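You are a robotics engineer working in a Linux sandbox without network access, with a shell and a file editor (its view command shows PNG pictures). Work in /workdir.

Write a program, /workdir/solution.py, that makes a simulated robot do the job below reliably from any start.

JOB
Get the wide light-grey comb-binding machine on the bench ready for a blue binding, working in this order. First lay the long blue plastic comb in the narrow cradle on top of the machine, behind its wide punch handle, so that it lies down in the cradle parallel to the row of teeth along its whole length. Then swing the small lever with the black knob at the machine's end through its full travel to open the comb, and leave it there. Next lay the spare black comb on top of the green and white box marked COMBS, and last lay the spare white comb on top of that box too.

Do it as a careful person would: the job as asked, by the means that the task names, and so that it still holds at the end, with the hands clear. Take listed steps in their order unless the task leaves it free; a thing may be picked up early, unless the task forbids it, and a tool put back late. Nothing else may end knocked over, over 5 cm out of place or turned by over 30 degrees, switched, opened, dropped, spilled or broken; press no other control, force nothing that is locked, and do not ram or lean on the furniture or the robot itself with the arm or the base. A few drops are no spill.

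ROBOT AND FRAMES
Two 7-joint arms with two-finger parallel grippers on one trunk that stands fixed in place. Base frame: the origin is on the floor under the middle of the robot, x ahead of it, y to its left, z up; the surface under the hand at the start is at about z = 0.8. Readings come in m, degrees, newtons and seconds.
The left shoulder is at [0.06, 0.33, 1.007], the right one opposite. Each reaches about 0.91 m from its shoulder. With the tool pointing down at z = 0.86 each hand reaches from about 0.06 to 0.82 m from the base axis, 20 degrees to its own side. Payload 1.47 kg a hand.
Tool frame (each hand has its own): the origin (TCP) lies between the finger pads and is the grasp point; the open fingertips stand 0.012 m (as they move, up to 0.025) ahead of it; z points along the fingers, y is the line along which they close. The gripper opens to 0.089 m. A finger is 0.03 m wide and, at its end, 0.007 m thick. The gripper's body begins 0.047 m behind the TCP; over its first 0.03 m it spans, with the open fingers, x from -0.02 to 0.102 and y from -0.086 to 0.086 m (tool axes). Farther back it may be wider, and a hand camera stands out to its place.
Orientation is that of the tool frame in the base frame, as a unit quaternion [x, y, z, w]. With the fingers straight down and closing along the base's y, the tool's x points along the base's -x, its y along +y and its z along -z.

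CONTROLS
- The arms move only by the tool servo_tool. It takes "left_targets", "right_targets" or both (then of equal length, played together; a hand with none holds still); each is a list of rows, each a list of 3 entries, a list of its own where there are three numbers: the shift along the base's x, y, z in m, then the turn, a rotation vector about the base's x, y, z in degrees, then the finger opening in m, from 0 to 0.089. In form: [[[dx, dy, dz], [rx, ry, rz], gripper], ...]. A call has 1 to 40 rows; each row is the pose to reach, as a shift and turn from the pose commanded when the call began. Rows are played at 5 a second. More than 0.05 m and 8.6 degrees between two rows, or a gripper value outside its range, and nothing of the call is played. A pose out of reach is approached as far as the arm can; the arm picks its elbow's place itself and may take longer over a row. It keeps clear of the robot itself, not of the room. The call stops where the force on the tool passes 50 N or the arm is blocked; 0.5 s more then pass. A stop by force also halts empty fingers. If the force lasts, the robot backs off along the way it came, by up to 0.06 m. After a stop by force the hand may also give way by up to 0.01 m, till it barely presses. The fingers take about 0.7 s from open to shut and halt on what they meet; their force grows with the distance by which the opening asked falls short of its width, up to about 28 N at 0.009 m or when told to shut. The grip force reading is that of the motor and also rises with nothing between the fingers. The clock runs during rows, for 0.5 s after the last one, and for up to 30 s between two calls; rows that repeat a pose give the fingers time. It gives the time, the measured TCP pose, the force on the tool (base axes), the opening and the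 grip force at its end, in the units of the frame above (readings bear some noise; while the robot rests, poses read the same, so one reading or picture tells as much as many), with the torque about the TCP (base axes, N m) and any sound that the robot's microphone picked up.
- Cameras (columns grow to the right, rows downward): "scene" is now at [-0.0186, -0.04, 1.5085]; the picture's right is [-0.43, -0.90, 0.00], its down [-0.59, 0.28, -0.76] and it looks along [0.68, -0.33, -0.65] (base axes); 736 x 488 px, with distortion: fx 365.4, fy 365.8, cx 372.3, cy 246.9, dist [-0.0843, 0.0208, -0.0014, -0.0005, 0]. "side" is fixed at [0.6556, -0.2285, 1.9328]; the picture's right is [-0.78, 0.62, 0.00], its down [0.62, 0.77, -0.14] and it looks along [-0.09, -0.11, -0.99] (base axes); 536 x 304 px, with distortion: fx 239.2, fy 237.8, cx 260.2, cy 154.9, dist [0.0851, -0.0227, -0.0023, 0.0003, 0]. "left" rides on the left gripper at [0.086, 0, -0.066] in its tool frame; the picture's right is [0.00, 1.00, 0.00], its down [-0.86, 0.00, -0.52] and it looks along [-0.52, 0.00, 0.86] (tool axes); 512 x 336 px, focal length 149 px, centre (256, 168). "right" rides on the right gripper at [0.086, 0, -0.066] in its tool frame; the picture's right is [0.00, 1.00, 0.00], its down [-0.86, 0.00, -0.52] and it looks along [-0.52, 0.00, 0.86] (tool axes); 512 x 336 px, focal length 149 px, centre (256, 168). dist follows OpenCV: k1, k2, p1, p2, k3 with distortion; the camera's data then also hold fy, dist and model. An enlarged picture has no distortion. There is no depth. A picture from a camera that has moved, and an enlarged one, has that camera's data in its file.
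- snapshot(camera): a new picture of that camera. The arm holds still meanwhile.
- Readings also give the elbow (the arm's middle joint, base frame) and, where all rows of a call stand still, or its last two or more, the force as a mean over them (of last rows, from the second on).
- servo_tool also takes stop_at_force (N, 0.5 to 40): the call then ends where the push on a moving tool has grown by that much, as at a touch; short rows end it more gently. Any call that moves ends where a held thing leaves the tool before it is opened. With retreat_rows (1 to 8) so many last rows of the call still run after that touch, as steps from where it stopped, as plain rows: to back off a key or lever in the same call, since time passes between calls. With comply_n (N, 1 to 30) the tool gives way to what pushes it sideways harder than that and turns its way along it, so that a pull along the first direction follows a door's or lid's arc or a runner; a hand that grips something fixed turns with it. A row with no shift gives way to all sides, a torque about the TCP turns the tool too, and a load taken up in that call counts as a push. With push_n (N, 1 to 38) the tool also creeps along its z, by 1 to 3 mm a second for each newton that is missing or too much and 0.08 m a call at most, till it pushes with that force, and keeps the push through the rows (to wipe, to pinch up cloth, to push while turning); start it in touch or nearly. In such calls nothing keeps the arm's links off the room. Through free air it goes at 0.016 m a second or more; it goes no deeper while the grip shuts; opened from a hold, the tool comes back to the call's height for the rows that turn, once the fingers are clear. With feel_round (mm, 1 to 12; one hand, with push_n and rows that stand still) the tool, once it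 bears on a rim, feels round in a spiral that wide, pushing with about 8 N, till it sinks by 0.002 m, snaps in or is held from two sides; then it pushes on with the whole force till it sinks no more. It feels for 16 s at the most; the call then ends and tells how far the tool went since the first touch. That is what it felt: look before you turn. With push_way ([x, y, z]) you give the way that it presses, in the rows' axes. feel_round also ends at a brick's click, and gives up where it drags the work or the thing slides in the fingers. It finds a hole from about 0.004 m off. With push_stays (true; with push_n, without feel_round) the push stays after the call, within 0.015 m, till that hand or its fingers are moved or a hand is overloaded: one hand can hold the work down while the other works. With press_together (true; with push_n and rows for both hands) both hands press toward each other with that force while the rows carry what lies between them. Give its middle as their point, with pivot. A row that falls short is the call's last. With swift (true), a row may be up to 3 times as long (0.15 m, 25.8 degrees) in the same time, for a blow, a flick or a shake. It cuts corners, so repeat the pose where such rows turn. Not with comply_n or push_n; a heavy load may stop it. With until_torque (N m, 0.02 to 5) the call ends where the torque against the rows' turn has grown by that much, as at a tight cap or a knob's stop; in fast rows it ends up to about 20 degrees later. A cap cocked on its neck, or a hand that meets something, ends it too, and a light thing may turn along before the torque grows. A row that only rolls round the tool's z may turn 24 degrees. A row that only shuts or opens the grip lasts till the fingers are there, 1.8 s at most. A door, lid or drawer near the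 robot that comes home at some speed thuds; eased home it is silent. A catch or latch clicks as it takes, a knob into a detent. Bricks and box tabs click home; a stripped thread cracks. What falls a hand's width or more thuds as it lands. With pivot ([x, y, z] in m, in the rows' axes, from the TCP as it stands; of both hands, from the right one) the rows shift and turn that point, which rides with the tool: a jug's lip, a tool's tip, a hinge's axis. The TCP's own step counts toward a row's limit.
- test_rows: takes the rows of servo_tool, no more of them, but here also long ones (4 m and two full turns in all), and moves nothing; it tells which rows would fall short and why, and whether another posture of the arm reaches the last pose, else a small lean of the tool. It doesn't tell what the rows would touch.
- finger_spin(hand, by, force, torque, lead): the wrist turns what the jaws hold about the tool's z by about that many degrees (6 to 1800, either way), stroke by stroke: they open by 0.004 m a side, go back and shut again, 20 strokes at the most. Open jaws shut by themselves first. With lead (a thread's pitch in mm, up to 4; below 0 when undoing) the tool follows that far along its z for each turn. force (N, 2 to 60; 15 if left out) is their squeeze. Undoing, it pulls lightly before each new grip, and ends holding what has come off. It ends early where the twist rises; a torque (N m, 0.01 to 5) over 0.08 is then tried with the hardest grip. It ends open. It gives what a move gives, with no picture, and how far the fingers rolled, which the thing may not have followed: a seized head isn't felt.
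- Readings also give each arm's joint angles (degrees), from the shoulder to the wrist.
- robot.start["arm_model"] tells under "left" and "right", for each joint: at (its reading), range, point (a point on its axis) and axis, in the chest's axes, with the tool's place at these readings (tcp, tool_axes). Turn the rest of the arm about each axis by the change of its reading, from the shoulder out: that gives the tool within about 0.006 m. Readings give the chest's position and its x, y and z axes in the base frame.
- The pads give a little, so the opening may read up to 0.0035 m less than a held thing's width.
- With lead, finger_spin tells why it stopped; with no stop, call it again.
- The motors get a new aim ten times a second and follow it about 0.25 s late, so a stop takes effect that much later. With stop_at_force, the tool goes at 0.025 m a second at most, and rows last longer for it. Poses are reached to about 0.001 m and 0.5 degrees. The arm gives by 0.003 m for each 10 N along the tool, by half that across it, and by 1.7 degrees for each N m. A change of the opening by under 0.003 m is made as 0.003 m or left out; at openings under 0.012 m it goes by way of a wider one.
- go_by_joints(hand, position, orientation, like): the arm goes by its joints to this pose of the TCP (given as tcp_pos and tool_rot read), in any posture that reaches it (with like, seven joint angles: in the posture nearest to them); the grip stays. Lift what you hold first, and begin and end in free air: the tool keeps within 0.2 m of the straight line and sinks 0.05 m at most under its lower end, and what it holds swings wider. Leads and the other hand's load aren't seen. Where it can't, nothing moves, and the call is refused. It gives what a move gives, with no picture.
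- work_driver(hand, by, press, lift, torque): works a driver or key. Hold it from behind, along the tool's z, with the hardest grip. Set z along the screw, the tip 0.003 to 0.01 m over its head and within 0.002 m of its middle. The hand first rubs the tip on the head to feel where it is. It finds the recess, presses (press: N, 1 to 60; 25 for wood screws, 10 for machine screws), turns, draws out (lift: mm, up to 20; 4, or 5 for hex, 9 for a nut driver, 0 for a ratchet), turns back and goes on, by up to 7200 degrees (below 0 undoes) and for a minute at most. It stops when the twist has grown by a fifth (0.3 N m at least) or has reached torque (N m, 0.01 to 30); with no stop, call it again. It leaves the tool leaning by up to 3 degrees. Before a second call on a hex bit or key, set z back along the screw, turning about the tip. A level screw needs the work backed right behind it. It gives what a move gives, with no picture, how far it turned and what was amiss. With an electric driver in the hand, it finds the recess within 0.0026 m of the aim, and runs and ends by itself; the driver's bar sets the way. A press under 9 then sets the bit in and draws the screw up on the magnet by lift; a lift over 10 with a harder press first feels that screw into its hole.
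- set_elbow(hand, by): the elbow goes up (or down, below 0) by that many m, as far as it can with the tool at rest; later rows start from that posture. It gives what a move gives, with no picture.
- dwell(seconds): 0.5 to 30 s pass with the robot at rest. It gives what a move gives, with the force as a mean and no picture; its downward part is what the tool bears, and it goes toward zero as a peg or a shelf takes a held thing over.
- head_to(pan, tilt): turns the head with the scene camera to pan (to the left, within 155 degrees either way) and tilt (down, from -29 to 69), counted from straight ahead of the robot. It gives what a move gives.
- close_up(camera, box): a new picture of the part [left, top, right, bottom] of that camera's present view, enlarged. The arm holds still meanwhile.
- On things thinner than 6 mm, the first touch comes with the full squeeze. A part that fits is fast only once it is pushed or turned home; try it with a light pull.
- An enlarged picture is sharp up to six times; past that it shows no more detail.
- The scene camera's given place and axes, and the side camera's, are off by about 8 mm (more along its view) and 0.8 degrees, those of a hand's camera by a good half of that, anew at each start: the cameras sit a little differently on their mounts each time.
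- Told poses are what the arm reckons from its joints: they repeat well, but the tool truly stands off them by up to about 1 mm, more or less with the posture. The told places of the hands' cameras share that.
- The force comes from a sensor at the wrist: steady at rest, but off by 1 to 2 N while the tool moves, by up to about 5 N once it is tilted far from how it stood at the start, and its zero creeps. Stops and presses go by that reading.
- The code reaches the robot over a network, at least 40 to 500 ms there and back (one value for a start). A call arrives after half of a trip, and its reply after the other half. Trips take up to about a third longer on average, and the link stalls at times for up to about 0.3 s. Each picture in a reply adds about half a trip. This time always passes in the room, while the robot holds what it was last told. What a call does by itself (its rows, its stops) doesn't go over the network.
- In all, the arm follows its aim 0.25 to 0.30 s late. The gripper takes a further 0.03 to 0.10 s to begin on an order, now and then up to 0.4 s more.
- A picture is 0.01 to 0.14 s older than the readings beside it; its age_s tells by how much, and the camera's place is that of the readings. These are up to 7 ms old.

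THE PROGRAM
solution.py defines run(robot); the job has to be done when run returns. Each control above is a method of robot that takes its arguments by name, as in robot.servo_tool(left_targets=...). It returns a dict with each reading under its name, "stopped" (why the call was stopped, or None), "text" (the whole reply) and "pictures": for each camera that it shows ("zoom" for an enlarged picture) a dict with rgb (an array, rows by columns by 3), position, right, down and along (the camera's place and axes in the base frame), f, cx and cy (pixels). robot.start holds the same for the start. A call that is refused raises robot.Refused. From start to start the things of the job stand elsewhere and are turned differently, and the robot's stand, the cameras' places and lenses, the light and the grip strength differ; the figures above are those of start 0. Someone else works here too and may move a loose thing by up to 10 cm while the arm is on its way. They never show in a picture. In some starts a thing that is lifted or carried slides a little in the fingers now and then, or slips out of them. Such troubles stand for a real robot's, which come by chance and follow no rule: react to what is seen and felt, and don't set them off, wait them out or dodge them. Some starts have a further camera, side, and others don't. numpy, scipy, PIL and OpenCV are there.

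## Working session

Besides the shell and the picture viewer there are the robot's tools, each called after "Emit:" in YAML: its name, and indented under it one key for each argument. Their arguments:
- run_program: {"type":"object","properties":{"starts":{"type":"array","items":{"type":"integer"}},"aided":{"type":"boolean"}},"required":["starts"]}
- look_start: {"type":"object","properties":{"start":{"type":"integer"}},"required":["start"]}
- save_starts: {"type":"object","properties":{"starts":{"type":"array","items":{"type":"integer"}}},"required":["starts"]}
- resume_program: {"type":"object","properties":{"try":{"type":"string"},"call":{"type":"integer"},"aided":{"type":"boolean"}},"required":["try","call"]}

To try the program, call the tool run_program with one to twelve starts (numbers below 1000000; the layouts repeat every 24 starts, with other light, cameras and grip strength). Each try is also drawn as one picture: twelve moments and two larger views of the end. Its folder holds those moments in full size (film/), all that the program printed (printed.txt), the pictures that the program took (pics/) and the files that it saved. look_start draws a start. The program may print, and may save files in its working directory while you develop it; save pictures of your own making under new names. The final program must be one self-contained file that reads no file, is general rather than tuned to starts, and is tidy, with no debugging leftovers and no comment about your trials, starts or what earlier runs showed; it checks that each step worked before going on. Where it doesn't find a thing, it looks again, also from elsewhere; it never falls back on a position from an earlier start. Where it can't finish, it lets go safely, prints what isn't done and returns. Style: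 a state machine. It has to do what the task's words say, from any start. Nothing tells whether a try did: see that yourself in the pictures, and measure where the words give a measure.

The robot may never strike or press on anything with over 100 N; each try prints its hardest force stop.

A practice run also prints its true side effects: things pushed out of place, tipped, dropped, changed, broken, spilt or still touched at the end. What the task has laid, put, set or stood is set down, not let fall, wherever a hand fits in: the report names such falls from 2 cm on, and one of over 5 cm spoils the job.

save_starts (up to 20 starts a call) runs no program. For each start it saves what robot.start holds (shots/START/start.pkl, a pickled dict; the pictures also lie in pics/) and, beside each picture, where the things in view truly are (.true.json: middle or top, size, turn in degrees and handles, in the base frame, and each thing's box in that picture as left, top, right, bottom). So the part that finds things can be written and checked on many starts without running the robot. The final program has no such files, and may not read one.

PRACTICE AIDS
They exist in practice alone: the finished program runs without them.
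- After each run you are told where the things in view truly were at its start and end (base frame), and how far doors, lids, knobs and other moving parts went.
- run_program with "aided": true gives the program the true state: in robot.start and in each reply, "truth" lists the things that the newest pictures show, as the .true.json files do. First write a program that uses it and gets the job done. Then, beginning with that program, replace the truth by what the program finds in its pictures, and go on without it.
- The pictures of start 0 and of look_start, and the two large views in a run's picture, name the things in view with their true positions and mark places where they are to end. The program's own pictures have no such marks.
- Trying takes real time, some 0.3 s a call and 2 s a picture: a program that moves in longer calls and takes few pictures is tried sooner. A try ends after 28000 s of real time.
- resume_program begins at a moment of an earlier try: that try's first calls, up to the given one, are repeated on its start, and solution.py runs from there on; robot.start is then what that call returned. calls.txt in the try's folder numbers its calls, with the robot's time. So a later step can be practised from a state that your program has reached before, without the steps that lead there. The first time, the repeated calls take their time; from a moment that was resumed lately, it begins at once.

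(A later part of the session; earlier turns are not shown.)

```bash
cd /workdir && cat src/d_find.py
```

```text
# ---------------------------------------------------------------- finding things

def finger_outline(opening):
    tip, features = fingertip(opening), []
    for side in (1, -1):
        face = opening / 2 + 0.00025
        edges = [((0.016, face + 0.003, tip - 0.0008), (0.016, face + 0.006, tip - 0.0008)),
                 ((0.016, face + 0.0066, tip - 0.002), (0.016, face + 0.0066, tip - 0.009)),
                 ((0.011, face, tip + 0.0005), (-0.011, face, tip + 0.0005)),
                 ((-0.0145, face, tip - 0.006), (-0.0145, face, tip - 0.033))]
        features += [(DARK_INSIDE, *np.multiply([*edge, (0, face + 0.004, tip - 0.02)], [1, side, 1])) for edge in edges]
    return Outline(features, 0.006)


def crosswise(kind, depth, height, half_length, radius=0.0):
    return kind, (depth, -half_length, height), (depth, half_length, height), radius


BINDER_OUTLINE = Outline([
    crosswise(STEP, 0.03, 0.071, 0.165), crosswise(STEP, -0.1395, 0.071, 0.165), crosswise(STEP, -0.261, 0.0175, 0.17),
    crosswise(BRIGHT_BAR, 0.0101, 0.088, 0.14, 0.0015), crosswise(BRIGHT_BAR, -0.0101, 0.093, 0.14, 0.0015),
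    crosswise(BRIGHT_BAR, -0.075, 0.092, 0.15, 0.004), (DARK_BAR, *PUNCH_GRIP, 0.009),
    *[(STEP, (-0.13, side, 0.071), (0.02, side, 0.071), 0) for side in (0.1795, -0.1795)],
    *[(STEP, (-0.25, side, 0.0175), (-0.16, side, 0.0175), 0) for side in (0.18, -0.18)]], 0.04)
BOX_CORNERS = BOX_SIZE / 2 * [(1, 1, 1), (-1, 1, 1), (-1, -1, 1), (1, -1, 1), (1, 1, 1)]
BOX_OUTLINE = Outline([(STEP, a, b, 0) for a, b in zip(BOX_CORNERS, BOX_CORNERS[1:])], 0.03)


def box_filter(image, rows, columns):
    """Local means, NaN wherever the window holds a hidden pixel."""
    return cv2.sepFilter2D(image, -1, np.full(columns, 1 / columns), np.full(rows, 1 / rows))


def over_flanks(strips, distance):
    """By how much each row exceeds the higher of the rows this far off on its two sides."""
    return strips - np.fmax(np.roll(strips, distance, -2), np.roll(strips, -distance, -2))


def in_line(first, second):
    """Whether two frames of a long thing overlap on about the same line."""
    ends = local(first, comb_points(second))
    return np.abs(ends[:, 1]).max() < 0.028 and abs(ends[:, 0].mean()) < 0.2


def scan(view, shade, middle, radius, step, yaws, rate, count):
    """The likeliest frames of a pattern in the level plane through a point.

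    shade turns log colours into one value; rate scores an image of these that has the pattern's x to its right.
    """
    half = int(radius / step)
    ticks = np.arange(-half, half + 1) * step
    grid = np.stack(np.broadcast_arrays(ticks, ticks[:, None], 0), -1)
    image, peaks = shade(view.sample(middle + grid)).astype(np.float32), []
    for yaw in yaws:
        rotation = cv2.getRotationMatrix2D((half, half), np.degrees(yaw), 1)
        scores = rate(cv2.warpAffine(image, rotation, image.shape, borderValue=np.nan)).astype(np.float32)
        tops = np.argwhere((scores > 0) & (scores == cv2.dilate(scores, np.ones((9, 25)))))
        peaks += [(scores[row, column], level_pose(middle + turn(yaw * Z) @ grid[row, column], yaw))
                  for row, column in tops[np.argsort(-scores[tuple(tops.T)])[:count]]]
    frames = []
    for _, frame in sorted(peaks, key=lambda peak: -peak[0]):
        if len(frames) < count and not any(in_line(frame, other) for other in frames):
            frames.append(frame)
    return frames


def grip_guesses(view):
    """Frames of binders that face the robot, one for each dark bar that may be the punch handle's grip."""
    def rate(image):
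        ridge = np.nan_to_num(np.clip(over_flanks(box_filter(image, 3, 3), 3), 0, 0.7), nan=0.2)
        return 2 * box_filter(ridge, 1, 31) * 31 / 47 - box_filter(ridge, 1, 47) - 0.2

    grip = PUNCH_GRIP.mean(0)
    bars = scan(view, lambda logs: -logs.mean(-1), (BENCH_Z + grip[2]) * Z, 1.0, 0.0065, np.radians(range(0, 180, 5)), rate, 8)
    frames = [bar @ level_pose((0, 0, 0), side * np.pi / 2) @ pose(-grip) for bar in bars for side in (1, -1)]
    return [frame for frame in frames if local(frame, np.zeros(3))[0] < BENCH_FRONT]


def spot_binder(views, least_votes):
    """The binder on which views from afar agree best, or None if they speak too little for any."""
    def refit(view, frame, reach):
        return BINDER_OUTLINE.fit(view, frame, (reach, 0.015, 0.008), [0.02, 0.02, 0.008, 0.01, 0.01, 0.05],
                                  frame @ pose(PUNCH_GRIP.mean(0)))

    def vote(fit):
        return max(fit.seen * (fit.support - 0.45), 0)

    fits = sorted((refit(view, frame, 0.03) for view in views for frame in grip_guesses(view)), key=vote)
    frames = [upright(fit.frame, BENCH_Z) for fit in fits[-6:]]
    votes = [sum(vote(refit(view, frame, 0.025)) for view in views) for frame in frames]
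    DBG.append(('votes', *votes))
    return frames[np.argmax(votes)] if max(votes, default=0) > least_votes else None


def upright(frame, height):
    """A frame set level at this height."""
    return level_pose((*frame[:2, 3], height), yaw_of(frame))


def fit_binder(view, binder, reaches, freedom):
    fit = BINDER_OUTLINE.fit(view, binder, reaches, freedom, binder @ pose(DECK_Z * Z))
    return fit._replace(frame=upright(fit.frame @ pose(DECK_Z * Z), BENCH_Z))


def find_binder(view, guess):
    """The binder near a rough guess, seen from above, or None. Its two rails look alike, so it is tried thrice."""
    fit = max((fit_binder(view, guess @ pose(shift * X), (0.03, 0.015, 0.008, 0.004, 0.003),
                          [0.02, 0.02, 0.001, 0.003, 0.003, 0.05]) for shift in (0, 0.02, -0.02)),
              key=lambda fit: fit.support)
    DBG.append(('binder', fit.support, fit.seen))
    return fit.frame if fit.support > 0.65 and fit.seen > 0.5 else None


def track_binder(view, binder):
    """The binder's place refined in a view from close over its cradle, or None if it is not there."""
    fit = fit_binder(view, binder, (0.005, 0.003, 0.002), [0.002, 0.001, 0.0007, 0.002, 0.002, 0.003])
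    DBG.append(('track binder', fit.support, fit.seen))
    return fit.frame if fit.support > 0.5 else None


def find_lever(view, binder):
    """The lever's angle, by its black knob, or None."""
    angles = np.radians(np.arange(-8, 80, 0.5))
    radii = np.linspace(KNOB_FROM + 0.004, KNOB_TO - 0.004, 6)
    axes = place(binder, [[lever_point(angle, radius) for radius in radii] for angle in angles])
    sides = KNOB_RADIUS * unit(np.cross(axes - view.camera[:3, 3], axes[:, -1:] - axes[:, :1]))
    rows = [seen_mean(view.sample(axes + part * sides).max(-1), 1) for part in (-1.35, 1.35, -0.7, 0, 0.7)]
    darkness = ndimage.gaussian_filter1d(np.nan_to_num(np.min(rows[:2], 0) - np.mean(rows[2:], 0)), 2)
    DBG.append(('lever', darkness.max()))
    return angles[np.argmax(darkness)] if darkness.max() > 0.45 else None


def greenness(logs):
    return np.clip((logs[..., 1] - np.maximum(logs[..., 0], logs[..., 2]) - 0.1) / 0.25, 0, 1)


# The box's top is a green field, but for a white band along the side of its -y.
GREEN_FIELD = Block(pose(0.012 * Y), [(-BOX_SIZE[0] / 2, -0.048, -1), (BOX_SIZE[0] / 2, 0.048, 1)])
BOX_STEP = 0.004
BOX_GRID = np.stack(np.broadcast_arrays(np.arange(-41, 42) * BOX_STEP, np.arange(-14, 21)[:, None] * BOX_STEP,
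                                        BOX_SIZE[2] / 2), -1)
FIELD_RIM = np.abs(GREEN_FIELD.distance(BOX_GRID) + 0.009) < 0.008
FIELD_BORDER = np.abs(GREEN_FIELD.distance(BOX_GRID) - 0.009) < 0.008


def field_contrast(view, box):
    """By how much the rim of the box's field is greener than what borders on it, as far as they show."""
    green = greenness(view.sample(place(box, BOX_GRID)))
    return seen_mean(green[FIELD_RIM], 0, 0.05) - seen_mean(green[FIELD_BORDER], 0, 0.05)


def find_box(view, middle, radius):
    """The box within about a radius of a point, or None."""
    pattern = (FIELD_RIM / FIELD_RIM.sum() - FIELD_BORDER / FIELD_BORDER.sum()).astype(np.float32)

    def rate(image):
        return cv2.filter2D(np.nan_to_num(image - 0.5), -1, pattern, borderType=cv2.BORDER_CONSTANT)

    top, found = np.array([*middle[:2], BENCH_Z + BOX_SIZE[2]]), []
    for field in scan(view, greenness, top, radius + 0.17, BOX_STEP, np.radians(range(0, 180, 3)), rate, 2):
        for flip in (0, np.pi):
            guess = field @ level_pose(-BOX_SIZE[2] / 2 * Z, flip) @ np.linalg.inv(GREEN_FIELD.frame)
            fit = BOX_OUTLINE.fit(view, guess, (0.01, 0.005), [0.005, 0.005, 0.001, 0, 0, 0.03])
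            box = upright(fit.frame, BENCH_Z + BOX_SIZE[2] / 2)
            contrast = field_contrast(view, box)
            DBG.append(('box', fit.support, fit.seen, contrast))
            if fit.support > 0.6 and fit.seen > 0.75 and contrast > 0.5:
                found.append((fit.support + contrast, box))
    return max(found, key=lambda entry: entry[0])[1] if found else None


# For each comb: a value of log colours that is high on it, the least such value, the least by which it exceeds
# what lies to both its sides, how much its rings count beside that, the sign of its paleness and the least of that.
Shade = collections.namedtuple("Shade", "of level contrast rings pale least_pale")
SHADES = {"blue": Shade(lambda logs: logs[..., 2] - logs[..., 0], 0.3, 0.2, 0.1, 0, -1),
          "black": Shade(lambda logs: -logs.max(-1), -np.log(125), 0.15, 0.25, -1, -0.6),
          "white": Shade(lambda logs: logs.min(-1), np.log(85), -0.8, 1, 1, -0.1)}
RING_STEPS = 6
COMB_STEP = RING_PITCH / RING_STEPS
COMB_STEPS = 2 * round(COMB_LENGTH / COMB_STEP / 2) + 1
RING_WAVE = np.exp(2j * np.pi * (np.arange(COMB_STEPS) - COMB_STEPS // 2) / RING_STEPS)
LYING_HEIGHTS = BENCH_Z + COMB_RADIUS + np.array([0, TRAY_Z, 0.04, BOX_SIZE[2], DECK_Z, RAIL_Z])
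Sighting = collections.namedtuple("Sighting", "comb fit shown rings")


def comb_likeness(image, shade):
    """How much each pixel looks like a part of a comb that runs along the rows, from 0 to 1."""
    strips = box_filter(image, 3, 1)
    body = box_filter(np.maximum(image, np.maximum(np.roll(image, 1, 0), np.roll(image, -1, 0))), 1, RING_STEPS + 1)
    plain = box_filter(strips, 1, RING_STEPS + 1)
    standing_out = body - plain + over_flanks(plain, 5)
    gate = np.clip(np.minimum(body - shade.level, standing_out - shade.contrast) / 0.35, 0, 1)
    wave = RING_WAVE[:2 * RING_STEPS] / RING_STEPS
    swing = np.hypot(*(cv2.filter2D(strips, -1, part[None]) for part in (wave.real, wave.imag)))
    swing -= np.fmin(np.roll(swing, 5, 0), np.roll(swing, -5, 0))
    return gate * (1 - shade.rings + shade.rings * np.nan_to_num(np.clip(swing, 0, None) / (np.abs(swing) + 0.05)))


def comb_strip(view, comb, length, width):
    """Log colours and points round a comb, as the camera faces them: rows across it, columns along it."""
    side = unit(np.cross(comb[:3, 3] - view.camera[:3, 3], comb[:3, 0]))
    along, across = (np.arange(-count, count + 1) * COMB_STEP for count in (length, width))
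    points = comb[:3, 3] + along[:, None] * comb[:3, 0] + across[:, None, None] * side
    return view.sample(points), points


def on_plane(view, points, heights):
    """Where the camera's rays through points reach these heights."""
    rays = points - view.camera[:3, 3]
    return view.camera[:3, 3] + rays * ((heights - view.camera[2, 3]) / rays[:, 2])[:, None]


def align_comb(view, comb, shade):
    """Shifts and turns a comb's axis, at its height, onto the middle of what looks like a comb beside it."""
    for _ in range(2):
        logs, points = comb_strip(view, comb, COMB_STEPS // 2, 12)
        likeness = ndimage.gaussian_filter1d(np.nan_to_num(comb_likeness(shade.of(logs), shade)), 1.2, axis=0)
        ends = np.array(list(itertools.product(np.arange(8, 16.1, 0.25), repeat=2)))
        rows = np.linspace(ends[:, 0], ends[:, 1], COMB_STEPS, axis=1)
        scores = ndimage.map_coordinates(likeness, [rows, np.broadcast_to(np.arange(COMB_STEPS), rows.shape)], order=2)
        best = ends[np.argmax(scores.mean(1) - 1e-4 * np.sum((ends - 12) ** 2, 1))] - 12
        axis = points[12, [0, -1]]
        first, last = on_plane(view, axis + np.outer(best, points[13, 0] - points[12, 0]), axis[:, 2])
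        comb = lying_pose((first + last) / 2, last - first)
    return comb


def slide_comb(view, comb, shade, reach):
    """The best sighting of a comb that may be shifted along its axis by up to this reach."""
    margin = round(reach / COMB_STEP)
    logs, points = comb_strip(view, comb, COMB_STEPS // 2 + margin, 7)
    likeness = comb_likeness(shade.of(logs), shade)[7]
    weights = np.where(np.isfinite(likeness), squareness(view, comb, points[7]), 0) / COMB_STEPS
    shown, like = (np.convolve(weights * np.nan_to_num(values), np.ones(COMB_STEPS), "valid") for values in (1, likeness))
    rings = np.abs(np.correlate(weights * ripple(logs[6:9, :, 1]), RING_WAVE, "valid"))
    shifts = np.arange(-margin, margin + 1) * COMB_STEP
    fits = like - 0.4 * shown + 0.2 * rings
    best = np.argmax(ndimage.gaussian_filter1d(fits, 1.5, mode="nearest") - 0.15 * np.abs(shifts))
    return Sighting(comb @ pose(shifts[best] * X), fits[best], shown[best], rings[best] / max(shown[best], 0.01))


def squareness(view, comb, points):
    """1 where the camera looks square at a comb, 0 where it looks along it."""
    return 1 - (unit(points - view.camera[:3, 3]) @ comb[:3, 0]) ** 2


def ripple(rows):
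    """What varies from ring to ring along some rows, scaled to about 1."""
    values = rows.mean(0, keepdims=True)
    return np.nan_to_num(np.tanh((values - box_filter(values, 1, RING_STEPS + 1))[0] / 0.06) / 0.6)


def ring_offset(view, comb, shade):
    """How far along a comb's axis, by under half their pitch, the rings nearest to the camera stand off."""
    logs, points = comb_strip(view, comb, COMB_STEPS // 2, 1)
    weights = np.isfinite(logs).all((0, 2)) * squareness(view, comb, points[1]) ** 6
    wave = np.sum(weights * ripple(shade.of(logs)) * RING_WAVE) / max(weights.sum(), 2 * RING_STEPS)
    DBG.append(('wave', abs(wave)))
    return np.angle(wave) / (2 * np.pi) * RING_PITCH if abs(wave) > 0.5 else 0.0


def track_comb(view, comb, shade):
    """The comb's place refined in a view from close by, or None if it is not there."""
    line = align_comb(view, comb, shade)
    sighting = slide_comb(view, line, shade, 0.07)
    DBG.append(('track', sighting.fit, sighting.shown, apart(sighting.comb, line) * 100, apart(line, comb) * 100))
    if sighting.fit > 0.35 * max(sighting.shown, 0.15) and apart(sighting.comb, line) < 0.025 and apart(line, comb) < 0.01:
        return line @ pose(ring_offset(view, line, shade) * X)
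    return None


def paleness(view, comb):
    """By how much a comb's row of rings gets brighter than the darker of its sides: a white one does, even in shade."""
    grey = comb_strip(view, comb, COMB_STEPS // 2, 9)[0][..., 1]
    swings = np.nan_to_num(grey - box_filter(grey, 1, RING_STEPS + 1)) @ RING_WAVE
    row = 5 + np.argmax(np.abs(swings[5:14]))
    peaks = ndimage.maximum_filter1d(np.nan_to_num(grey[row]), RING_STEPS + 1)
    over = (peaks - np.fmin(grey[row - 5], grey[row + 5]))[np.isfinite(grey[row])]
    return np.nanmedian(over) if np.isfinite(over).any() else 0.0


def find_comb(view, shade, middle, radius, oddness, least_shown):
    """The comb of this shade within about a radius of a point, or None. oddness rates the ways in which it may rest."""
    def rate(image):
        return box_filter(np.nan_to_num(comb_likeness(image, shade) - 0.3), 1, COMB_STEPS)

    def at_heights(ends, heights):
        first, last = on_plane(view, ends, np.array(heights))
        return slide_comb(view, lying_pose((first + last) / 2, last - first), shade, 0.1)

    found = []
    for line in scan(view, shade.of, middle, radius + 0.16, COMB_STEP, np.radians(range(0, 180, 2)), rate, 4):
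        ends = comb_points(align_comb(view, line, shade))
        comb, fit, shown, rings = max((at_heights(ends, heights) for heights in itertools.product(LYING_HEIGHTS, repeat=2)),
                                      key=lambda sighting: sighting.fit - oddness(sighting.comb))
        pale = shade.pale * paleness(view, comb)
        DBG.append(('comb', fit, shown, rings, pale))
        if shown > least_shown and fit > 0.42 * shown and rings > 0.05 + shade.rings / 2 and pale > shade.least_pale:
            found.append((fit - oddness(comb) + min(pale, 0.2) / 2, comb))
    return max(found, key=lambda entry: entry[0])[1] if found else None


PALM = np.array([(x, y, -0.062, 0.018) for x in (-0.02, 0.02) for y in (-0.05, 0.05)])
CRADLE_SPHERES = np.array([(0, side, RAIL_Z, 0.016) for side in FRONT_RAIL[:, 1]])


class Eyes:
    """The cameras. The robot's own parts are blanked out of every view."""

    def __init__(self, rig):
        self.rig = rig
        self.first_views = {hand: (View(rig.robot.start["pictures"][hand]), rig.tool(hand)) for hand in HANDS}
        self.mounts, self.mount_support = {hand: np.eye(4) for hand in HANDS}, {hand: 0.4 for hand in HANDS}

    def close_up(self, hand, points):
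        """An enlarged picture from a hand's camera that takes in these points as far as it can."""
        view, tool = self.first_views[hand]
        size = np.array(view.logs.shape[1::-1])
        pixels = np.clip(view.project(place(tool, local(self.rig.tool(hand), points))), 0, size)
        half = size / 2 * np.clip(((np.ptp(pixels, axis=0) + 24) / size).max(), 0.25, 1)
        middle = np.clip((pixels.min(0) + pixels.max(0)) / 2, half, size - half)
        box = np.concatenate([middle - half, middle + half]).round().astype(int).tolist()
        return self.rig.robot.close_up(camera=hand, box=box)["pictures"]["zoom"]

    def calibrate(self, hand):
        """Finds how a hand's camera really sits from where it sees the open fingers, unless that is well known."""
        if self.mount_support[hand] > 0.7:
            return
        tool, outline = self.rig.tool(hand), finger_outline(self.rig.width(hand))
        view = View(self.close_up(hand, place(tool, 1.15 * outline.lasts)))
        fit = outline.fit(view, tool, (0.01, 0.006, 0.003, 0.0015, 0.001), [0.004] * 6, view.camera)
        DBG.append(('mount', fit.support, fit.seen))
        if fit.support > self.mount_support[hand]:
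            self.mounts[hand] = np.linalg.inv(fit.frame @ np.linalg.inv(tool) @ view.camera) @ view.camera
            self.mount_support[hand] = fit.support

    def view_of(self, camera, picture):
        rig = self.rig
        if camera in HANDS:
            fingers = np.split(finger_spheres(rig.width(camera)) + [0, 0, 0, 0.001], 2)
            return View(picture, self.mounts[camera]).without([*fingers, PALM], rig.tool(camera))
        view = View(picture)
        for hand, arm in rig.arms.items():
            links = np.column_stack([arm.link_spheres(arm.link_frames(rig.posture(hand)))[0], arm.spheres[:, 3]])
            view = view.without([links[arm.sphere_links == link] for link in set(arm.sphere_links)])
            view = view.without([hand_spheres(rig.width(hand))], rig.tool(hand))
        return view

    def look(self, hand, points):
        return self.view_of(hand, self.close_up(hand, points))

    def snapshot(self, camera):
        return self.view_of(camera, self.rig.robot.snapshot(camera=camera)["pictures"][camera])
```

```bash
cd /workdir && head -c 29000 src/e_job.py
```

```text
# ---------------------------------------------------------------- the job

STEPS = {"blue": "laying the blue comb in the cradle", "lever": "swinging the lever through its travel",
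         "black": "laying the black comb on the box", "white": "laying the white comb on the box"}
LOOSE = ("box", "blue", "white", "black")
MOST_VISITS = 12
# Spots all round the binder, in its frame, over which a hand looks for loose things.
LOOKOUTS = [(-0.18, 0.36), (-0.25, 0), (-0.2, -0.35), (-0.2, 0.65), (-0.15, 0.2), (0.05, 0.35), (0.05, 0)]


def in_cradle(comb, binder):
    ends = local(binder, comb_points(comb)) - (DECK_Z + COMB_RADIUS) * Z
    return bool(np.all(np.abs(ends) < [0.011, BACK_RAIL[1, 1] + 0.012, 0.012]))


def on_box(comb, box):
    ends = local(box, comb_points(comb)) - (BOX_SIZE[2] / 2 + COMB_RADIUS) * Z
    return bool(np.all(np.abs(ends) < [BOX_SIZE[0] / 2 + 0.02, BOX_SIZE[1] / 2, 0.016]))


def round_about(points, radius):
    return (np.reshape(points, (-1, 1, 3)) + radius * np.array([X, Y, -X, -Y])).reshape(-1, 3)


class Job:
    """The state machine. Each state is a method that returns the next state."""

    def __init__(self, robot):
        self.rig, self.bench = Rig(robot), Bench()
        self.eyes = Eyes(self.rig)
        self.bearing = np.radians(robot.start["head pan, tilt"][0])
        self.done, self.visits = set(), collections.Counter()
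        self.far_views, self.times_unmoved = [], 0
        self.step = self.hand = self.grasp = self.held = self.laying = None

    def work(self):
        state = self.survey
        while state is not None:
            self.visits[self.step, state] += 1
            if self.visits[self.step, state] > MOST_VISITS:
                state = self.give_up
            try:
                state = state()
            except (Trouble, self.rig.robot.Refused) as trouble:
                print(f"{state.__name__}: {trouble}")
                state = {self.give_up: self.finish, self.finish: None}.get(state, self.recover)
        for step in STEPS:
            print("Done:" if step in self.done else "Not done:", STEPS[step])

    # -- moving

    def obstacles(self):
        return self.bench.obstacles([] if self.held is None else [self.step])

    def go(self, posture, hand=None):
        hand = hand or self.hand
        self.rig.travel(hand, posture, self.obstacles() + [LOOSE_THINGS], self.held if hand == self.hand else None)

    def park(self, hand):
        self.go(parked_posture(self.rig.arms[hand], self.bearing), hand)

    def use(self, hand):
        """Makes this the working hand and parks the other out of its way."""
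        if hand != self.hand:
            self.park(other_hand(hand))
            self.hand = hand

    def hand_costs(self):
        hands = HANDS if self.held is None else [self.hand]
        return {hand: 0.0 if hand == self.hand else 0.3 for hand in hands}

    def go_over(self, points, height):
        """Takes a hand to where its camera looks down at some points."""
        rig, choices = self.rig, []
        spheres = hand_spheres(FULL_OPENING if self.held is None else 2 * COMB_RADIUS, self.held)
        for hand, hand_cost in self.hand_costs().items():
            cost, posture = plan_vantage(rig.arms[hand], rig.posture(hand), points, height, self.bearing, spheres,
                                         self.obstacles())
            choices.append((cost + hand_cost, hand, posture))
        cost, hand, posture = min(choices, key=lambda choice: choice[0])
        if not np.isfinite(cost):
            raise Trouble("there is no place to look from")
        self.use(hand)
        self.go(posture)
        if self.held is None and rig.opening[hand] != FULL_OPENING:
            rig.grip(hand, FULL_OPENING)
            rig.rest()

    def holding(self):
        return 0.006 < self.rig.width(self.hand) < 0.02

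    def check_hold(self):
        if not self.holding():
            raise Trouble(f"the {self.step} comb is not in the fingers")

    def release(self):
        rig, hand = self.rig, self.hand
        rig.grip(hand, RELEASE_OPENING)
        self.bench.loose[self.step], self.held = rig.tool(hand) @ self.held, None
        rig.slide(hand, shifted(rig.tool(hand), HOVER * Z))

    # -- seeing

    def look(self, points):
        """The working hand's view of some points, without the comb that it holds."""
        view = self.eyes.look(self.hand, points)
        return view if self.held is None else view.without([comb_spheres(self.held, 0.009)], self.rig.tool(self.hand))

    def outline_of(self, name):
        frame = self.bench.loose[name]
        return place(frame, BOX_CORNERS[:4]) if name == "box" else comb_points(frame, 5) + COMB_RADIUS * Z

    def search(self, view, name, middle, radius, least_shown=0.6):
        """Looks for a loose thing in a view, and notes and returns its frame, or returns None."""
        bench = self.bench
        others = [comb_spheres(frame) for other, frame in bench.loose.items() if other not in (name, "box")]
        if name == "box":
            found = find_box(view.without([comb for comb in others if comb[0, 2] > BENCH_Z + BOX_SIZE[2]]), middle, radius)
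        else:
            view = view.without(others).without([] if name == "blue" else [CRADLE_SPHERES], bench.binder)
            found = find_comb(view, SHADES[name], middle, radius, bench.oddness, least_shown)
        if found is not None:
            bench.loose[name] = found
        return found

    def observe(self, name, least_shown=0.85):
        """Looks, from where the hand is, round a loose thing's last known place; returns how far it moved, or None."""
        before, view = self.bench.loose[name], self.look(round_about(self.outline_of(name), 0.1))
        found = self.search(view, name, before[:3, 3], 0.12, least_shown)
        return None if found is None else apart(found, before)

    def visit(self, name):
        """Looks down at a loose thing until it is in the middle of the view; forgets it if it is not found."""
        for attempt in range(3):
            self.go_over(self.outline_of(name), 0.25)
            moved = self.observe(name, 0.6)
            if moved is None:
                del self.bench.loose[name]
                return False
            self.times_unmoved = self.times_unmoved + 1 if moved < 0.01 else 0
            if moved < 0.04:
                break
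        return True

    def confirm(self, seen, name):
        """A thing missed from close by is looked for anew, unless looks from above keep finding it unmoved."""
        if not seen and self.times_unmoved < 3:
            raise Trouble(f"the {name} is not where it was")

    def track(self):
        """Checks, from close by, that the step's comb still lies where it did, and refines its place."""
        comb = self.bench.loose[self.step]
        seen = track_comb(self.look(round_about(comb_points(comb), 0.03)), comb, SHADES[self.step])
        self.confirm(seen is not None, f"{self.step} comb")
        if seen is not None:
            self.bench.loose[self.step] = seen

    def targets(self):
        return cradle_targets(self.bench.binder) if self.step == "blue" else box_targets(self.bench.loose["box"])

    def is_placed(self, colour):
        loose = self.bench.loose
        return in_cradle(loose[colour], self.bench.binder) if colour == "blue" else on_box(loose[colour], loose["box"])

    # -- states that find things

    def survey(self):
        """Looks for the binder in the first pictures."""
        for hand in HANDS:
            self.eyes.calibrate(hand)
        self.far_views = [self.eyes.view_of(*entry) for entry in self.rig.robot.start["pictures"].items()]
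        self.bench.binder = spot_binder(self.far_views, 0.7)
        return self.look_around if self.bench.binder is None else self.measure_binder

    def look_around(self):
        """Draws the arms in and sweeps the head, wider each time, to find the binder."""
        for hand in HANDS:
            self.park(hand)
        sweep = 20 * self.visits[self.step, self.look_around]
        for pan in np.degrees(self.bearing) + np.array([-sweep, sweep, 0]):
            self.rig.call("head_to", pan=float(np.clip(pan, -150, 150)), tilt=42.0)
            self.far_views.append(self.eyes.snapshot("scene"))
        self.bench.binder = spot_binder(self.far_views[-7:], 0.45)
        return self.look_around if self.bench.binder is None else self.measure_binder

    def measure_binder(self):
        bench = self.bench
        self.bearing = yaw_of(bench.binder)
        corners = place(bench.binder, list(itertools.product(TRAY[:, 0], TRAY[:, 1], [RAIL_Z])))
        self.go_over(corners, 0.3)
        if self.held is None:
            self.eyes.calibrate(self.hand)
        bench.binder = find_binder(self.look(round_about(corners, 0.03)), bench.binder)
        if bench.binder is None:
            return self.look_around
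        return self.choose if self.held is None else self.carry

    def find_things(self):
        """Looks all round the binder for the loose things that are not known."""
        bench = self.bench
        for spot in LOOKOUTS:
            middle = place(bench.binder, (*spot, TRAY_Z))
            self.go_over(round_about(middle + BOX_SIZE[2] * Z, 0.1), 0.27)
            view = self.look(round_about(middle, 0.3))
            for name in LOOSE:
                if name not in bench.loose:
                    self.search(view, name, middle, 0.22)
            if len(bench.loose) == len(LOOSE):
                return self.choose
        missing = [name for name in LOOSE if name not in bench.loose]
        print("Not found:", ", ".join(missing))
        return self.find_things if self.visits[self.step, self.find_things] < 3 else self.give_up

    def choose(self):
        """Goes on with the first step that is not done."""
        step = next((step for step in STEPS if step not in self.done), None)
        if step != self.step:
            self.step, self.times_unmoved = step, 0
        if self.bench.binder is None:
            return self.look_around
        if len(self.bench.loose) < len(LOOSE):
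            return self.find_things
        if self.held is not None:
            return self.measure_binder if step == "blue" else self.locate_box
        return {None: self.review, "lever": self.swing_lever}.get(step, self.locate)

    def locate(self):
        """Looks at the step's comb and what is near it, to see whether it is laid or where to take it."""
        loose = self.bench.loose
        if not self.visit(self.step):
            return self.choose
        for name in LOOSE:
            if name != self.step and np.linalg.norm(loose[name][:3, 3] - loose[self.step][:3, 3]) < 0.32:
                self.observe(name)
        if not self.is_placed(self.step):
            return self.approach
        self.done.add(self.step)
        return self.choose

    def locate_box(self):
        """Looks for the box again, with a comb in the hand."""
        if not self.visit("box"):
            return self.choose
        if self.step == "white":
            self.observe("black")
        return self.carry

    # -- states that handle a comb

    def approach(self):
        """Brings the open fingers over the comb, in a grip from which it can be laid."""
        comb = self.bench.loose[self.step]
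        self.grasp = plan_grasp(self.rig.arms, comb, self.targets(), self.bench.obstacles([self.step]), self.hand_costs())
        if self.grasp is None:
            return self.make_room
        self.hover(PICK_OPENING)
        return self.take

    def hover(self, opening):
        self.use(self.grasp.hand)
        self.rig.grip(self.hand, opening)
        self.go(self.grasp.posture)
        self.track()

    def make_room(self):
        """Draws a comb that lies too close to something for the fingers out into the open."""
        rig, bench, comb = self.rig, self.bench, self.bench.loose[self.step]
        obstacles = bench.obstacles([self.step])
        for shift in roomier_places(comb, bench.binder, bench.obstacles([self.step, "bench"]))[:12]:
            if plan_grasp(rig.arms, shifted(comb, shift), self.targets(), obstacles, self.hand_costs()) is not None:
                self.grasp = plan_drag(rig.arms, comb, shift, obstacles, self.hand_costs())
                if self.grasp is not None:
                    break
        else:
            raise Trouble(f"the {self.step} comb cannot be reached")
        self.hover(0)
        tool = bench.loose[self.step] @ self.grasp.grip
        short = rig.feel(self.hand, tool, tool[:3, 2], beyond=0.005)
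        if short is None or short > 0.004:
            raise Trouble("the fingers did not come down on the comb")
        rig.slide(self.hand, shifted(rig.tool(self.hand), shift), step=0.003, push_n=3, push_way=[0, 0, -1])
        rig.slide(self.hand, backed_off(rig.tool(self.hand), HOVER))
        bench.loose[self.step] = shifted(bench.loose[self.step], shift)
        return self.locate

    def take(self):
        """Feels for what the comb lies on, grips the comb just over that and lifts it."""
        rig, hand, comb = self.rig, self.hand, self.bench.loose[self.step]
        tool = comb @ self.grasp.grip
        short = rig.feel(hand, tool, tool[:3, 2])
        if short is not None and short > 0.002:
            raise Trouble("the fingers did not come down beside the comb")
        tool = backed_off(rig.tool(hand), GRIP_HEIGHT)
        rig.slide(hand, tool)
        rig.rest()
        self.track()
        rig.grip(hand, 0)
        self.check_hold()
        self.held = np.linalg.inv(self.grasp.grip)
        rig.slide(hand, shifted(tool, HOVER * Z))
        self.check_hold()
        self.times_unmoved = 0
        return self.carry

    def carry(self):
        """Takes the comb over the place where it is to lie."""
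        self.laying = plan_laying(self.rig.arms[self.hand], self.held, self.targets(), self.obstacles())
        if self.laying is None:
            return self.put_back
        self.go(self.laying.posture)
        self.check_hold()
        return self.aim if self.step == "blue" else self.lay

    def aim(self):
        """Measures, from close by, the cradle's place and how the comb has slid in the fingers."""
        rig, bench, target = self.rig, self.bench, self.laying.target
        view = self.eyes.look(self.hand, round_about(comb_points(target), 0.08))
        comb = rig.tool(self.hand) @ self.held
        self.held = self.held @ pose(ring_offset(view, comb, SHADES[self.step]) * X)
        binder = track_binder(view.without([comb_spheres(comb, 0.009)]), bench.binder)
        if binder is None:
            self.confirm(False, "cradle")
        else:
            target, bench.binder = binder @ np.linalg.inv(bench.binder) @ target, binder
        self.laying = self.laying._replace(target=target, tool=target @ np.linalg.inv(self.held))
        return self.lay

    def lay(self):
        """Lowers the comb until it or the fingers touch, and lets it go."""
        short = self.rig.feel(self.hand, self.laying.tool, -Z, beyond=0.012)
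        self.check_hold()
        if short is None or short > (0.006 if self.step == "blue" else 0.009):
            print("lay: the comb did not come down where it should")
            return self.recover if self.visits[self.step, self.lay] % 2 else self.put_back
        if self.step != "blue":
            self.confirm(field_contrast(self.look(self.outline_of("box")), self.bench.loose["box"]) > 0.5, "box")
        self.release()
        self.times_unmoved = 0
        return self.locate

    def put_back(self):
        """Sets the held comb down where it was taken from, or else under the hand."""
        rig, hand = self.rig, self.hand
        self.rise()
        laying = plan_laying(rig.arms[hand], self.held, [(0.0, self.bench.loose[self.step])], self.obstacles())
        if laying is not None:
            self.go(laying.posture)
        if laying is None or rig.feel(hand, laying.tool, -Z) is None:
            tool = rig.tool(hand)
            rig.slide(hand, shifted(tool, (BENCH_Z - tool[2, 3]) * Z), step=0.003, stop_at_force=4)
        self.release()
        return self.locate

    # -- the lever

    def swing_lever(self):
        """Forks the knob loosely and takes it along its arc until the lever meets its stop."""
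        rig, bench = self.rig, self.bench
        angles = np.linspace(bench.lever, LEVER_TRAVEL, 5)
        plan = plan_lever(rig.arms, bench.binder, angles, bench.obstacles(["lever"]), self.hand_costs())
        if plan is None:
            raise Trouble("the lever cannot be reached")
        hand, hold, posture = plan
        self.use(hand)
        rig.grip(hand, 0.04)
        self.go(posture)
        seen = self.lever_angle()
        if seen is not None and abs(seen - bench.lever) > np.radians(4):
            bench.lever = np.clip(seen, 0, LEVER_TRAVEL)
            return self.swing_lever
        if rig.slide(hand, lever_tool(bench.binder, bench.lever, *hold), step=0.01, stop_at_force=8):
            raise Trouble("the fingers did not get round the knob")
        rig.grip(hand, 0.028)
        arc = np.linspace(bench.lever, LEVER_TRAVEL + np.radians(12), 40)
        stopped = rig.follow(hand, [lever_tool(bench.binder, angle, *hold) for angle in arc], stop_at_force=12)
        reached = min(arc, key=lambda angle: apart(lever_tool(bench.binder, angle, *hold), rig.tool(hand)))
        rig.grip(hand, 0.036)
        rig.slide(hand, backed_off(rig.tool(hand), HOVER), step=0.01)
        rig.rest()
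        seen = self.lever_angle()
        bench.lever = np.clip(reached if seen is None else seen, 0, LEVER_TRAVEL)
        if stopped and bench.lever > LEVER_TRAVEL - np.radians(4):
            self.done.add("lever")
        return self.choose

    def lever_angle(self):
        binder = self.bench.binder
        arc = place(binder, [lever_point(angle, KNOB_TO) for angle in np.linspace(0, LEVER_TRAVEL, 5)])
        return find_lever(self.look(round_about(arc, 0.04)), binder)

    # -- states that recover and end

    def rise(self):
        """Draws the hand back from whatever it is close over."""
        tool = self.rig.tool(self.hand)
        if tool[2, 3] < BENCH_Z + RAIL_Z + HOVER:
            clear = backed_off(tool, HOVER) if self.held is None else shifted(tool, HOVER * Z)
            self.rig.slide(self.hand, clear, stop_at_force=10)

    def recover(self):
        """Notes a comb that slipped out, and gets the hand clear."""
        rig, hand = self.rig, self.hand
        rig.rest()
        if hand is not None:
            if self.held is not None and not self.holding():
                self.bench.loose[self.step] = upright(rig.tool(hand) @ self.held, BENCH_Z + TRAY_Z)
                self.held = None
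            if self.held is None and rig.opening[hand] < rig.width(hand) + 0.005 < FULL_OPENING:
                rig.grip(hand, max(rig.width(hand) + 0.005, RELEASE_OPENING))
            self.rise()
        return self.choose

    def review(self):
        """Looks the finished work over once more; what no longer holds is done again."""
        if self.visit("blue"):
            self.done -= {colour for colour in SHADES if not self.is_placed(colour)}
        return self.finish if len(self.done) == len(STEPS) and "blue" in self.bench.loose else self.choose

    def give_up(self):
        if self.held is not None and self.holding():
            self.put_back()
        return self.finish

    def finish(self):
        if self.hand is not None:
            self.rise()
            self.park(self.hand)


def run(robot):
    Job(robot).work()
```

```bash
cd /workdir && cat src/dev_wrap.py && cat lg.sh && cat ed.py && cat par.sh && cat t_comb.py && cat dv.py && ls runs | tail -30
```

```text
# ======== development wrapper (never in the final file)
import pickle, time, functools, os
from scipy.optimize import linear_sum_assignment
DBG = []
_print = print
def log(*a):
    with open('log.txt', 'a') as f: _print(*a, file=f)
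def print(*a):
    log('PRINT', *a)
    if not str(a[0]).startswith('Done'): _print(str(' '.join(map(str, a)))[:110])
np.set_printoptions(precision=3, suppress=True, linewidth=160)
TRUE = {}; LOOKS = []; JOB = []
def absorb(truth):
    if not truth or not JOB: return
    T = TRUE; combs = []; j = JOB[0]
    for t in truth:
        if t['name'] == 'comb cradle': T['binder'] = level_pose([*t['top'][:2], 0.8], np.radians(t['yaw'] + 90))
        elif t['name'] == 'comb box': T['box'] = level_pose(t['centre'], np.radians(t['yaw']))
        elif t['name'] == 'comb opening lever': T['lever'] = np.radians(t['now'])
        if t['name'] == 'binding comb' and not any(c['centre'] == t['centre'] for c in combs): combs.append(t)
    if 'binder' not in T: return
    if 'blue' not in T:
        B = T['binder']
        T.update(blue=B @ lying_pose([-0.32, 0, 0.006], Y), black=B @ lying_pose([-0.13, 0.24, 0.006], X), white=B @ lying_pose([-0.13, 0.28, 0.006], X))
    cols = ['blue', 'black', 'white']
    if j.held is not None: T[j.step] = j.rig.tool(j.hand) @ j.held
    pred = [T[c][:3, 3] for c in cols]
    if combs:
        C = np.array([[np.linalg.norm(p - t['centre']) ** 0.5 for t in combs] for p in pred])
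        for i, k in zip(*linear_sum_assignment(C)):
            t = combs[k]; y = np.radians(t['yaw'])
            if np.linalg.norm(pred[i] - t['centre']) > 0.0025 or t['tilt'] > 1: log('   TRUE', cols[i], 'off', np.round((t['centre'] - pred[i]) * 1000), 'tilt', t['tilt'])
            T[cols[i]] = lying_pose(t['centre'], [np.cos(y), np.sin(y), 0])
def perr(f, name):
    if f is None: return None
    if name not in TRUE: return f[:3, 3]
    t = TRUE[name]; f = facing(f, t)
    return np.r_[local(t, f[:3, 3]) * 1000, np.degrees(np.arcsin(f[:3, 0] @ t[:3, 1])), np.degrees(np.arcsin(f[2, 0]))].round(1).tolist()
def dbg():
    s = ' '.join(d[0] + str([round(float(v), 2) for v in d[1:]]).replace(' ', '') for d in DBG if d[0] not in ('comb', 'box') or d[1] > (0.25 if d[0] == 'comb' else 0.5)); DBG.clear(); return s
_call = Rig.call
def _logged(self, control, **a):
    try:
        s = _call(self, control, **a)
    except self.robot.Refused as e:
        log('REFUSED', control, e, self.posture(a['hand']) * 57.3 if 'hand' in a else '', np.round(a.get('like', 0))); raise
    h = a.get('hand') or next((k[:-8] for k in a if k.endswith('_targets')), None)
    if h:
        r = self.readings
        extra = [l for l in r['text'].split('\n') if 'leant' in l or 'sound' in l or 'heard' in l or 'microphone' in l]
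        dq = np.abs(np.array(a['like']) - r[h + '_joint angles']).max().round(1) if 'like' in a else ''
        log('  .', r['t'], control[:5], h[0], r[h + '_tcp_pos'], 'F', r[h + '_contact_force'], 'w', r[h + '_grip_width'], dq, (s or '')[:130], *extra)
    return s
Rig.call = _logged
class Tap:
    def __init__(self, robot): self._r = robot
    def __getattr__(self, n):
        v = getattr(self._r, n)
        if n in ('close_up', 'snapshot'):
            def f(**a):
                r = v(**a); absorb(r.get('truth')); j = JOB[0]
                LOOKS.append(dict(hand=a['camera'], state=STATE[0], step=j.step, held=j.held, pic=list(r['pictures'].values())[0], true=dict(TRUE), bench=copy.deepcopy(vars(j.bench)), mounts=dict(j.eyes.mounts),
                                  readings={k: x for k, x in j.rig.readings.items() if k not in ('pictures', 'truth', 'text')}))
                return r
            return f
        return v
STATE = ['']
def wrap_state(name):
    f = getattr(Job, name)
    @functools.wraps(f)
    def g(self, *a):
        STATE[0] = name; log('STATE', name, self.step, round(self.rig.readings['t']), dbg()); return f(self, *a)
    setattr(Job, name, g)
for n in 'survey look_around measure_binder find_things locate locate_box approach make_room take carry aim lay put_back swing_lever recover review give_up finish'.split(): wrap_state(n)
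def wrap(name, say):
    f = globals()[name]
    def g(*a):
        r = f(*a); log(' ', name, '#%d' % (len(LOOKS) - 1), say(r, *a), dbg()); return r
    globals()[name] = g
for n in ('spot_binder', 'find_binder', 'track_binder'): wrap(n, lambda r, *a: perr(r, 'binder'))
wrap('find_box', lambda r, *a: perr(r, 'box'))
_fc = field_contrast
def field_contrast(v, b):
    r = _fc(v, b)
    if STATE[0] == 'lay': log('  contrast', round(float(r), 2))
    return r
wrap('find_lever', lambda r, *a: (r and float(round(np.degrees(r), 1)), round(np.degrees(TRUE.get('lever', -1)))))
NAME = {id(v): k for k, v in SHADES.items()}
wrap('find_comb', lambda r, *a: (NAME[id(a[1])], perr(r, NAME[id(a[1])])))
wrap('track_comb', lambda r, *a: perr(r, JOB[0].step))
for n in ('plan_grasp', 'plan_drag'): wrap(n, lambda r, *a: r and (r.hand, round(float(r.cost), 2), round(float(r.grip[0, 3]), 2), np.degrees(np.arcsin(r.grip[:2, 2])).round().tolist()))
_feel = Rig.feel
def feel(self, *a, **k):
    r = _feel(self, *a, **k); log('  feel', r and round(r * 1000, 1)); return r
Rig.feel = feel
def run(robot):
    if DROP_SIDE: robot.start['pictures'].pop('side', None)
    job = Job(Tap(robot)); JOB.append(job); absorb(robot.start.get('truth')); t0 = time.process_time()
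    try:
        job.work()
    finally:
        pickle.dump(dict(log=LOOKS, start=robot.start), open('looks.pkl', 'wb'))
        log('END', round(job.rig.readings['t']), 'cpu', round(time.process_time() - t0))
DROP_SIDE = False
grep -v '^  \. .*[0-9 ]$' runs/$1/log.txt | grep -v 'force on the tool changed\|PRINT Done' | cut -c1-${2:-170}
def sub(path, old, new):
    s=open(path).read(); assert s.count(old)==1,(path,old,s.count(old)); open(path,'w').write(s.replace(old,new))
def cut(path, a, b, new):
    s=open(path).read(); i=s.index(a); j=s.index(b,i) if b else len(s); open(path,'w').write(s[:i]+new+s[j:])
A,B,C,D,F,J,W=['/workdir/src/'+n+'.py' for n in('a_core','b_plan','c_rig','d_see','d_find','e_job','dev_wrap')]
export OMP_NUM_THREADS=1 OPENBLAS_NUM_THREADS=1
python3 "$@" 0 > /tmp/a0 2>&1 & python3 "$@" 1 > /tmp/a1 2>&1; wait; cat /tmp/a0 /tmp/a1
from dv import *
rng=np.random.default_rng(1)
tags=sys.argv[1].split(',');runs=RUNS[int(sys.argv[2])::2];first=set()
for run,i,d,v,b in looks(runs):
    if d['tag'] in tags:
        cols=['blue'] if d['tag']=='binder' else ['black','white'] if d['tag']=='wide' else [d['step']]
        for c in cols:
            T=d['true'][c];DBG.clear();t0=time.time();w=v.without([] if c=='blue' else [CRADLE_SPHERES],b.binder)
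            if d['tag'] in('wide','binder'): f=find_comb(w,SHADES[c],place(b.binder,(-0.2,0.4 if c!='blue' else 0,0.02)),0.22,b.oddness,0.6)
            else: f=find_comb(w,SHADES[c],T[:3,3]+[*rng.normal(0,0.04,2),0],0.12,b.oddness,0.6)
            e=None if f is None else perr(f,T).round().astype(int)
            ok=[np.round(x[1:],2).tolist() for x in DBG if x[1]>0.36*x[2] and x[2]>0.6 and x[3]>0.15]
            if e is None or sum(x[0]>0.5 for x in ok)>1 or np.abs(e).max()>5 or min(x[3] for x in ok)<0: print(d['tag'][:4],c,run[9:],i,e,ok)
import pickle,glob,sys,time
from mont import mont
DBG=[]
for f in ('a_core','b_plan','c_rig','d_see','d_find'): exec(open(f'src/{f}.py').read())
np.set_printoptions(precision=2,suppress=True,linewidth=170)
def L(run): return pickle.load(open(f'runs/{run}/looks.pkl','rb'))
RUNS=[f'012_start{s}' for s in (1,2,4,5,7,12,13,14,17,18)]
def tool_of(d,h=None):
    h=h or d['hand'];r=d['readings'];return pose(r[h+'_tcp_pos'],Rotation.from_quat(r[h+'_tool_rot']).as_matrix())
def show(view,pic,outline,frame,reach=None,sc=2):
    im=cv2.resize(np.ascontiguousarray(pic['rgb'][...,::-1]),None,fx=sc,fy=sc,interpolation=cv2.INTER_CUBIC)
    P=lambda p:tuple(int(v) for v in np.round(((view.project(p)+0.5)*sc-0.5)*16))
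    for a,b in zip(place(frame,outline.firsts),place(frame,outline.lasts)):
        cv2.line(im,P(a+(b-a)*0.25),P(a+(b-a)*0.75),(0,0,255),1,cv2.LINE_AA,4)
    if reach:
        m,n,o,p=outline.measure(view,frame,reach)
        for a,b,c,d in zip(m,n,o,p):
            if np.isfinite(d): cv2.circle(im,P(a+b*c),32,(0,255,0) if d>0.04 else (255,0,255),-1,cv2.LINE_AA,4)
    return im
def finger_feats(w):
    t=fingertip(w);F=[]
    for s in (1,-1):
        y=s*w/2;ins=(0,y+s*0.004,t-0.02)
        F+=[(DARK_INSIDE,(0.016,y+s*0.0025,t),(0.016,y+s*0.006,t),ins),(DARK_INSIDE,(0.012,y,t-0.001),(-0.012,y,t-0.001),ins),(DARK_INSIDE,(-0.015,y,t-0.005),(-0.015,y,t-0.034),ins),
            (DARK_INSIDE,(0.016,y+s*0.007,t-0.002),(0.016,y+s*0.007,t-0.009),ins)]
    return F
def calib(d,F=None):
    v=View(d['fing']);w=d['readings'][d['hand']+'_grip_width'];O=Outline(F or finger_feats(w),0.01);T=tool_of(d)
    f=O.fit(v,T,[0.012,0.006,0.003,0.0015,0.001],np.array([.005]*3+[.005]*3),v.camera)
    return np.linalg.inv(v.camera)@T@np.linalg.inv(f.frame)@v.camera,f
def mv(m): return np.r_[m[:3,3]*1000,np.degrees(turn_between(np.eye(3),m[:3,:3]))]
BF=[(STEP,(0.027,-0.165,0.075),(0.027,0.165,0.075),0),(STEP,(-0.137,-0.165,0.075),(-0.137,0.165,0.075),0),
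    *[(STEP,(-0.128,s*0.176,0.075),(0.018,s*0.176,0.075),0) for s in (1,-1)],
    (STEP,(-0.26,-0.17,0.02),(-0.26,0.17,0.02),0),*[(STEP,(-0.25,s*0.18,0.02),(-0.16,s*0.18,0.02),0) for s in (1,-1)],
    (BRIGHT_BAR,(0.0095,-0.14,0.085),(0.0095,0.14,0.085),0.0015),(BRIGHT_BAR,(-0.0095,-0.14,0.09),(-0.0095,0.14,0.09),0.0015),
    (BRIGHT_BAR,(-0.075,-0.15,0.091),(-0.075,0.15,0.091),0.004),(DARK_BAR,(-0.192,-0.095,0.258),(-0.192,0.095,0.258),0.009)]
def hide_hand(v,d):
    T=tool_of(d);w=d['readings'][d['hand']+'_grip_width'];fs=finger_spheres(w);n=len(fs)//2
    parts=[fs[:n],fs[n:],np.array([(x,y,-0.062,0.018) for x in (-0.02,0.02) for y in (-0.05,0.05)])]
    if d['held'] is not None: parts.append(np.c_[comb_points(d['held'],9),np.full(9,0.009)])
    return v.without([p+[0,0,0,0.001] for p in parts],T)
def rectv(v,frame,xr,yr,res):
    xs,ys=np.meshgrid(np.arange(*xr,res),np.arange(*yr,res)[::-1])
    return np.nan_to_num(np.exp(v.sample(place(frame,np.stack([xs,ys,0*xs],-1))))-15).clip(0,255).astype(np.uint8)[...,::-1].copy()
MOUNTS=pickle.load(open('mounts.pkl','rb'))
def mount_of(d):
    v=View(d['fing']);T=tool_of(d)
    f=finger_outline(d['readings'][d['hand']+'_grip_width']).fit(v,T,[0.01,0.006,0.003,0.0015,0.001],np.array([.004]*6),v.camera)
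    return np.linalg.inv(v.camera)@T@np.linalg.inv(f.frame)@v.camera
def looks(runs=RUNS):
    for run in runs:
        M={}
        for i,d in enumerate(L(run)['log']):
            h=d['hand']
            if h not in M and d.get('fing') is not None: M[h]=mount_of(d)
            if h in M:
                b=Bench();b.binder=d['true']['binder'];b.loose={'box':d['true']['box']}
                yield run,i,d,hide_hand(View(d['pics'][-1],M[h]),d),b
def perr(f,t):
    f=facing(f,t);e=local(t,f[:3,3])*1000
    return np.r_[e,np.degrees(np.arcsin(f[:3,0]@t[:3,1])),np.degrees(np.arcsin(f[2,0]))]
002_start1
004_start1
005_start1
006_start2
007_start2
008_start1
009_start9
010_start9
011_start0
011_start15
011_start3
011_start9
012_start1
012_start12
012_start13
012_start14
012_start17
012_start18
012_start2
012_start4
012_start5
012_start7
013_start6
```

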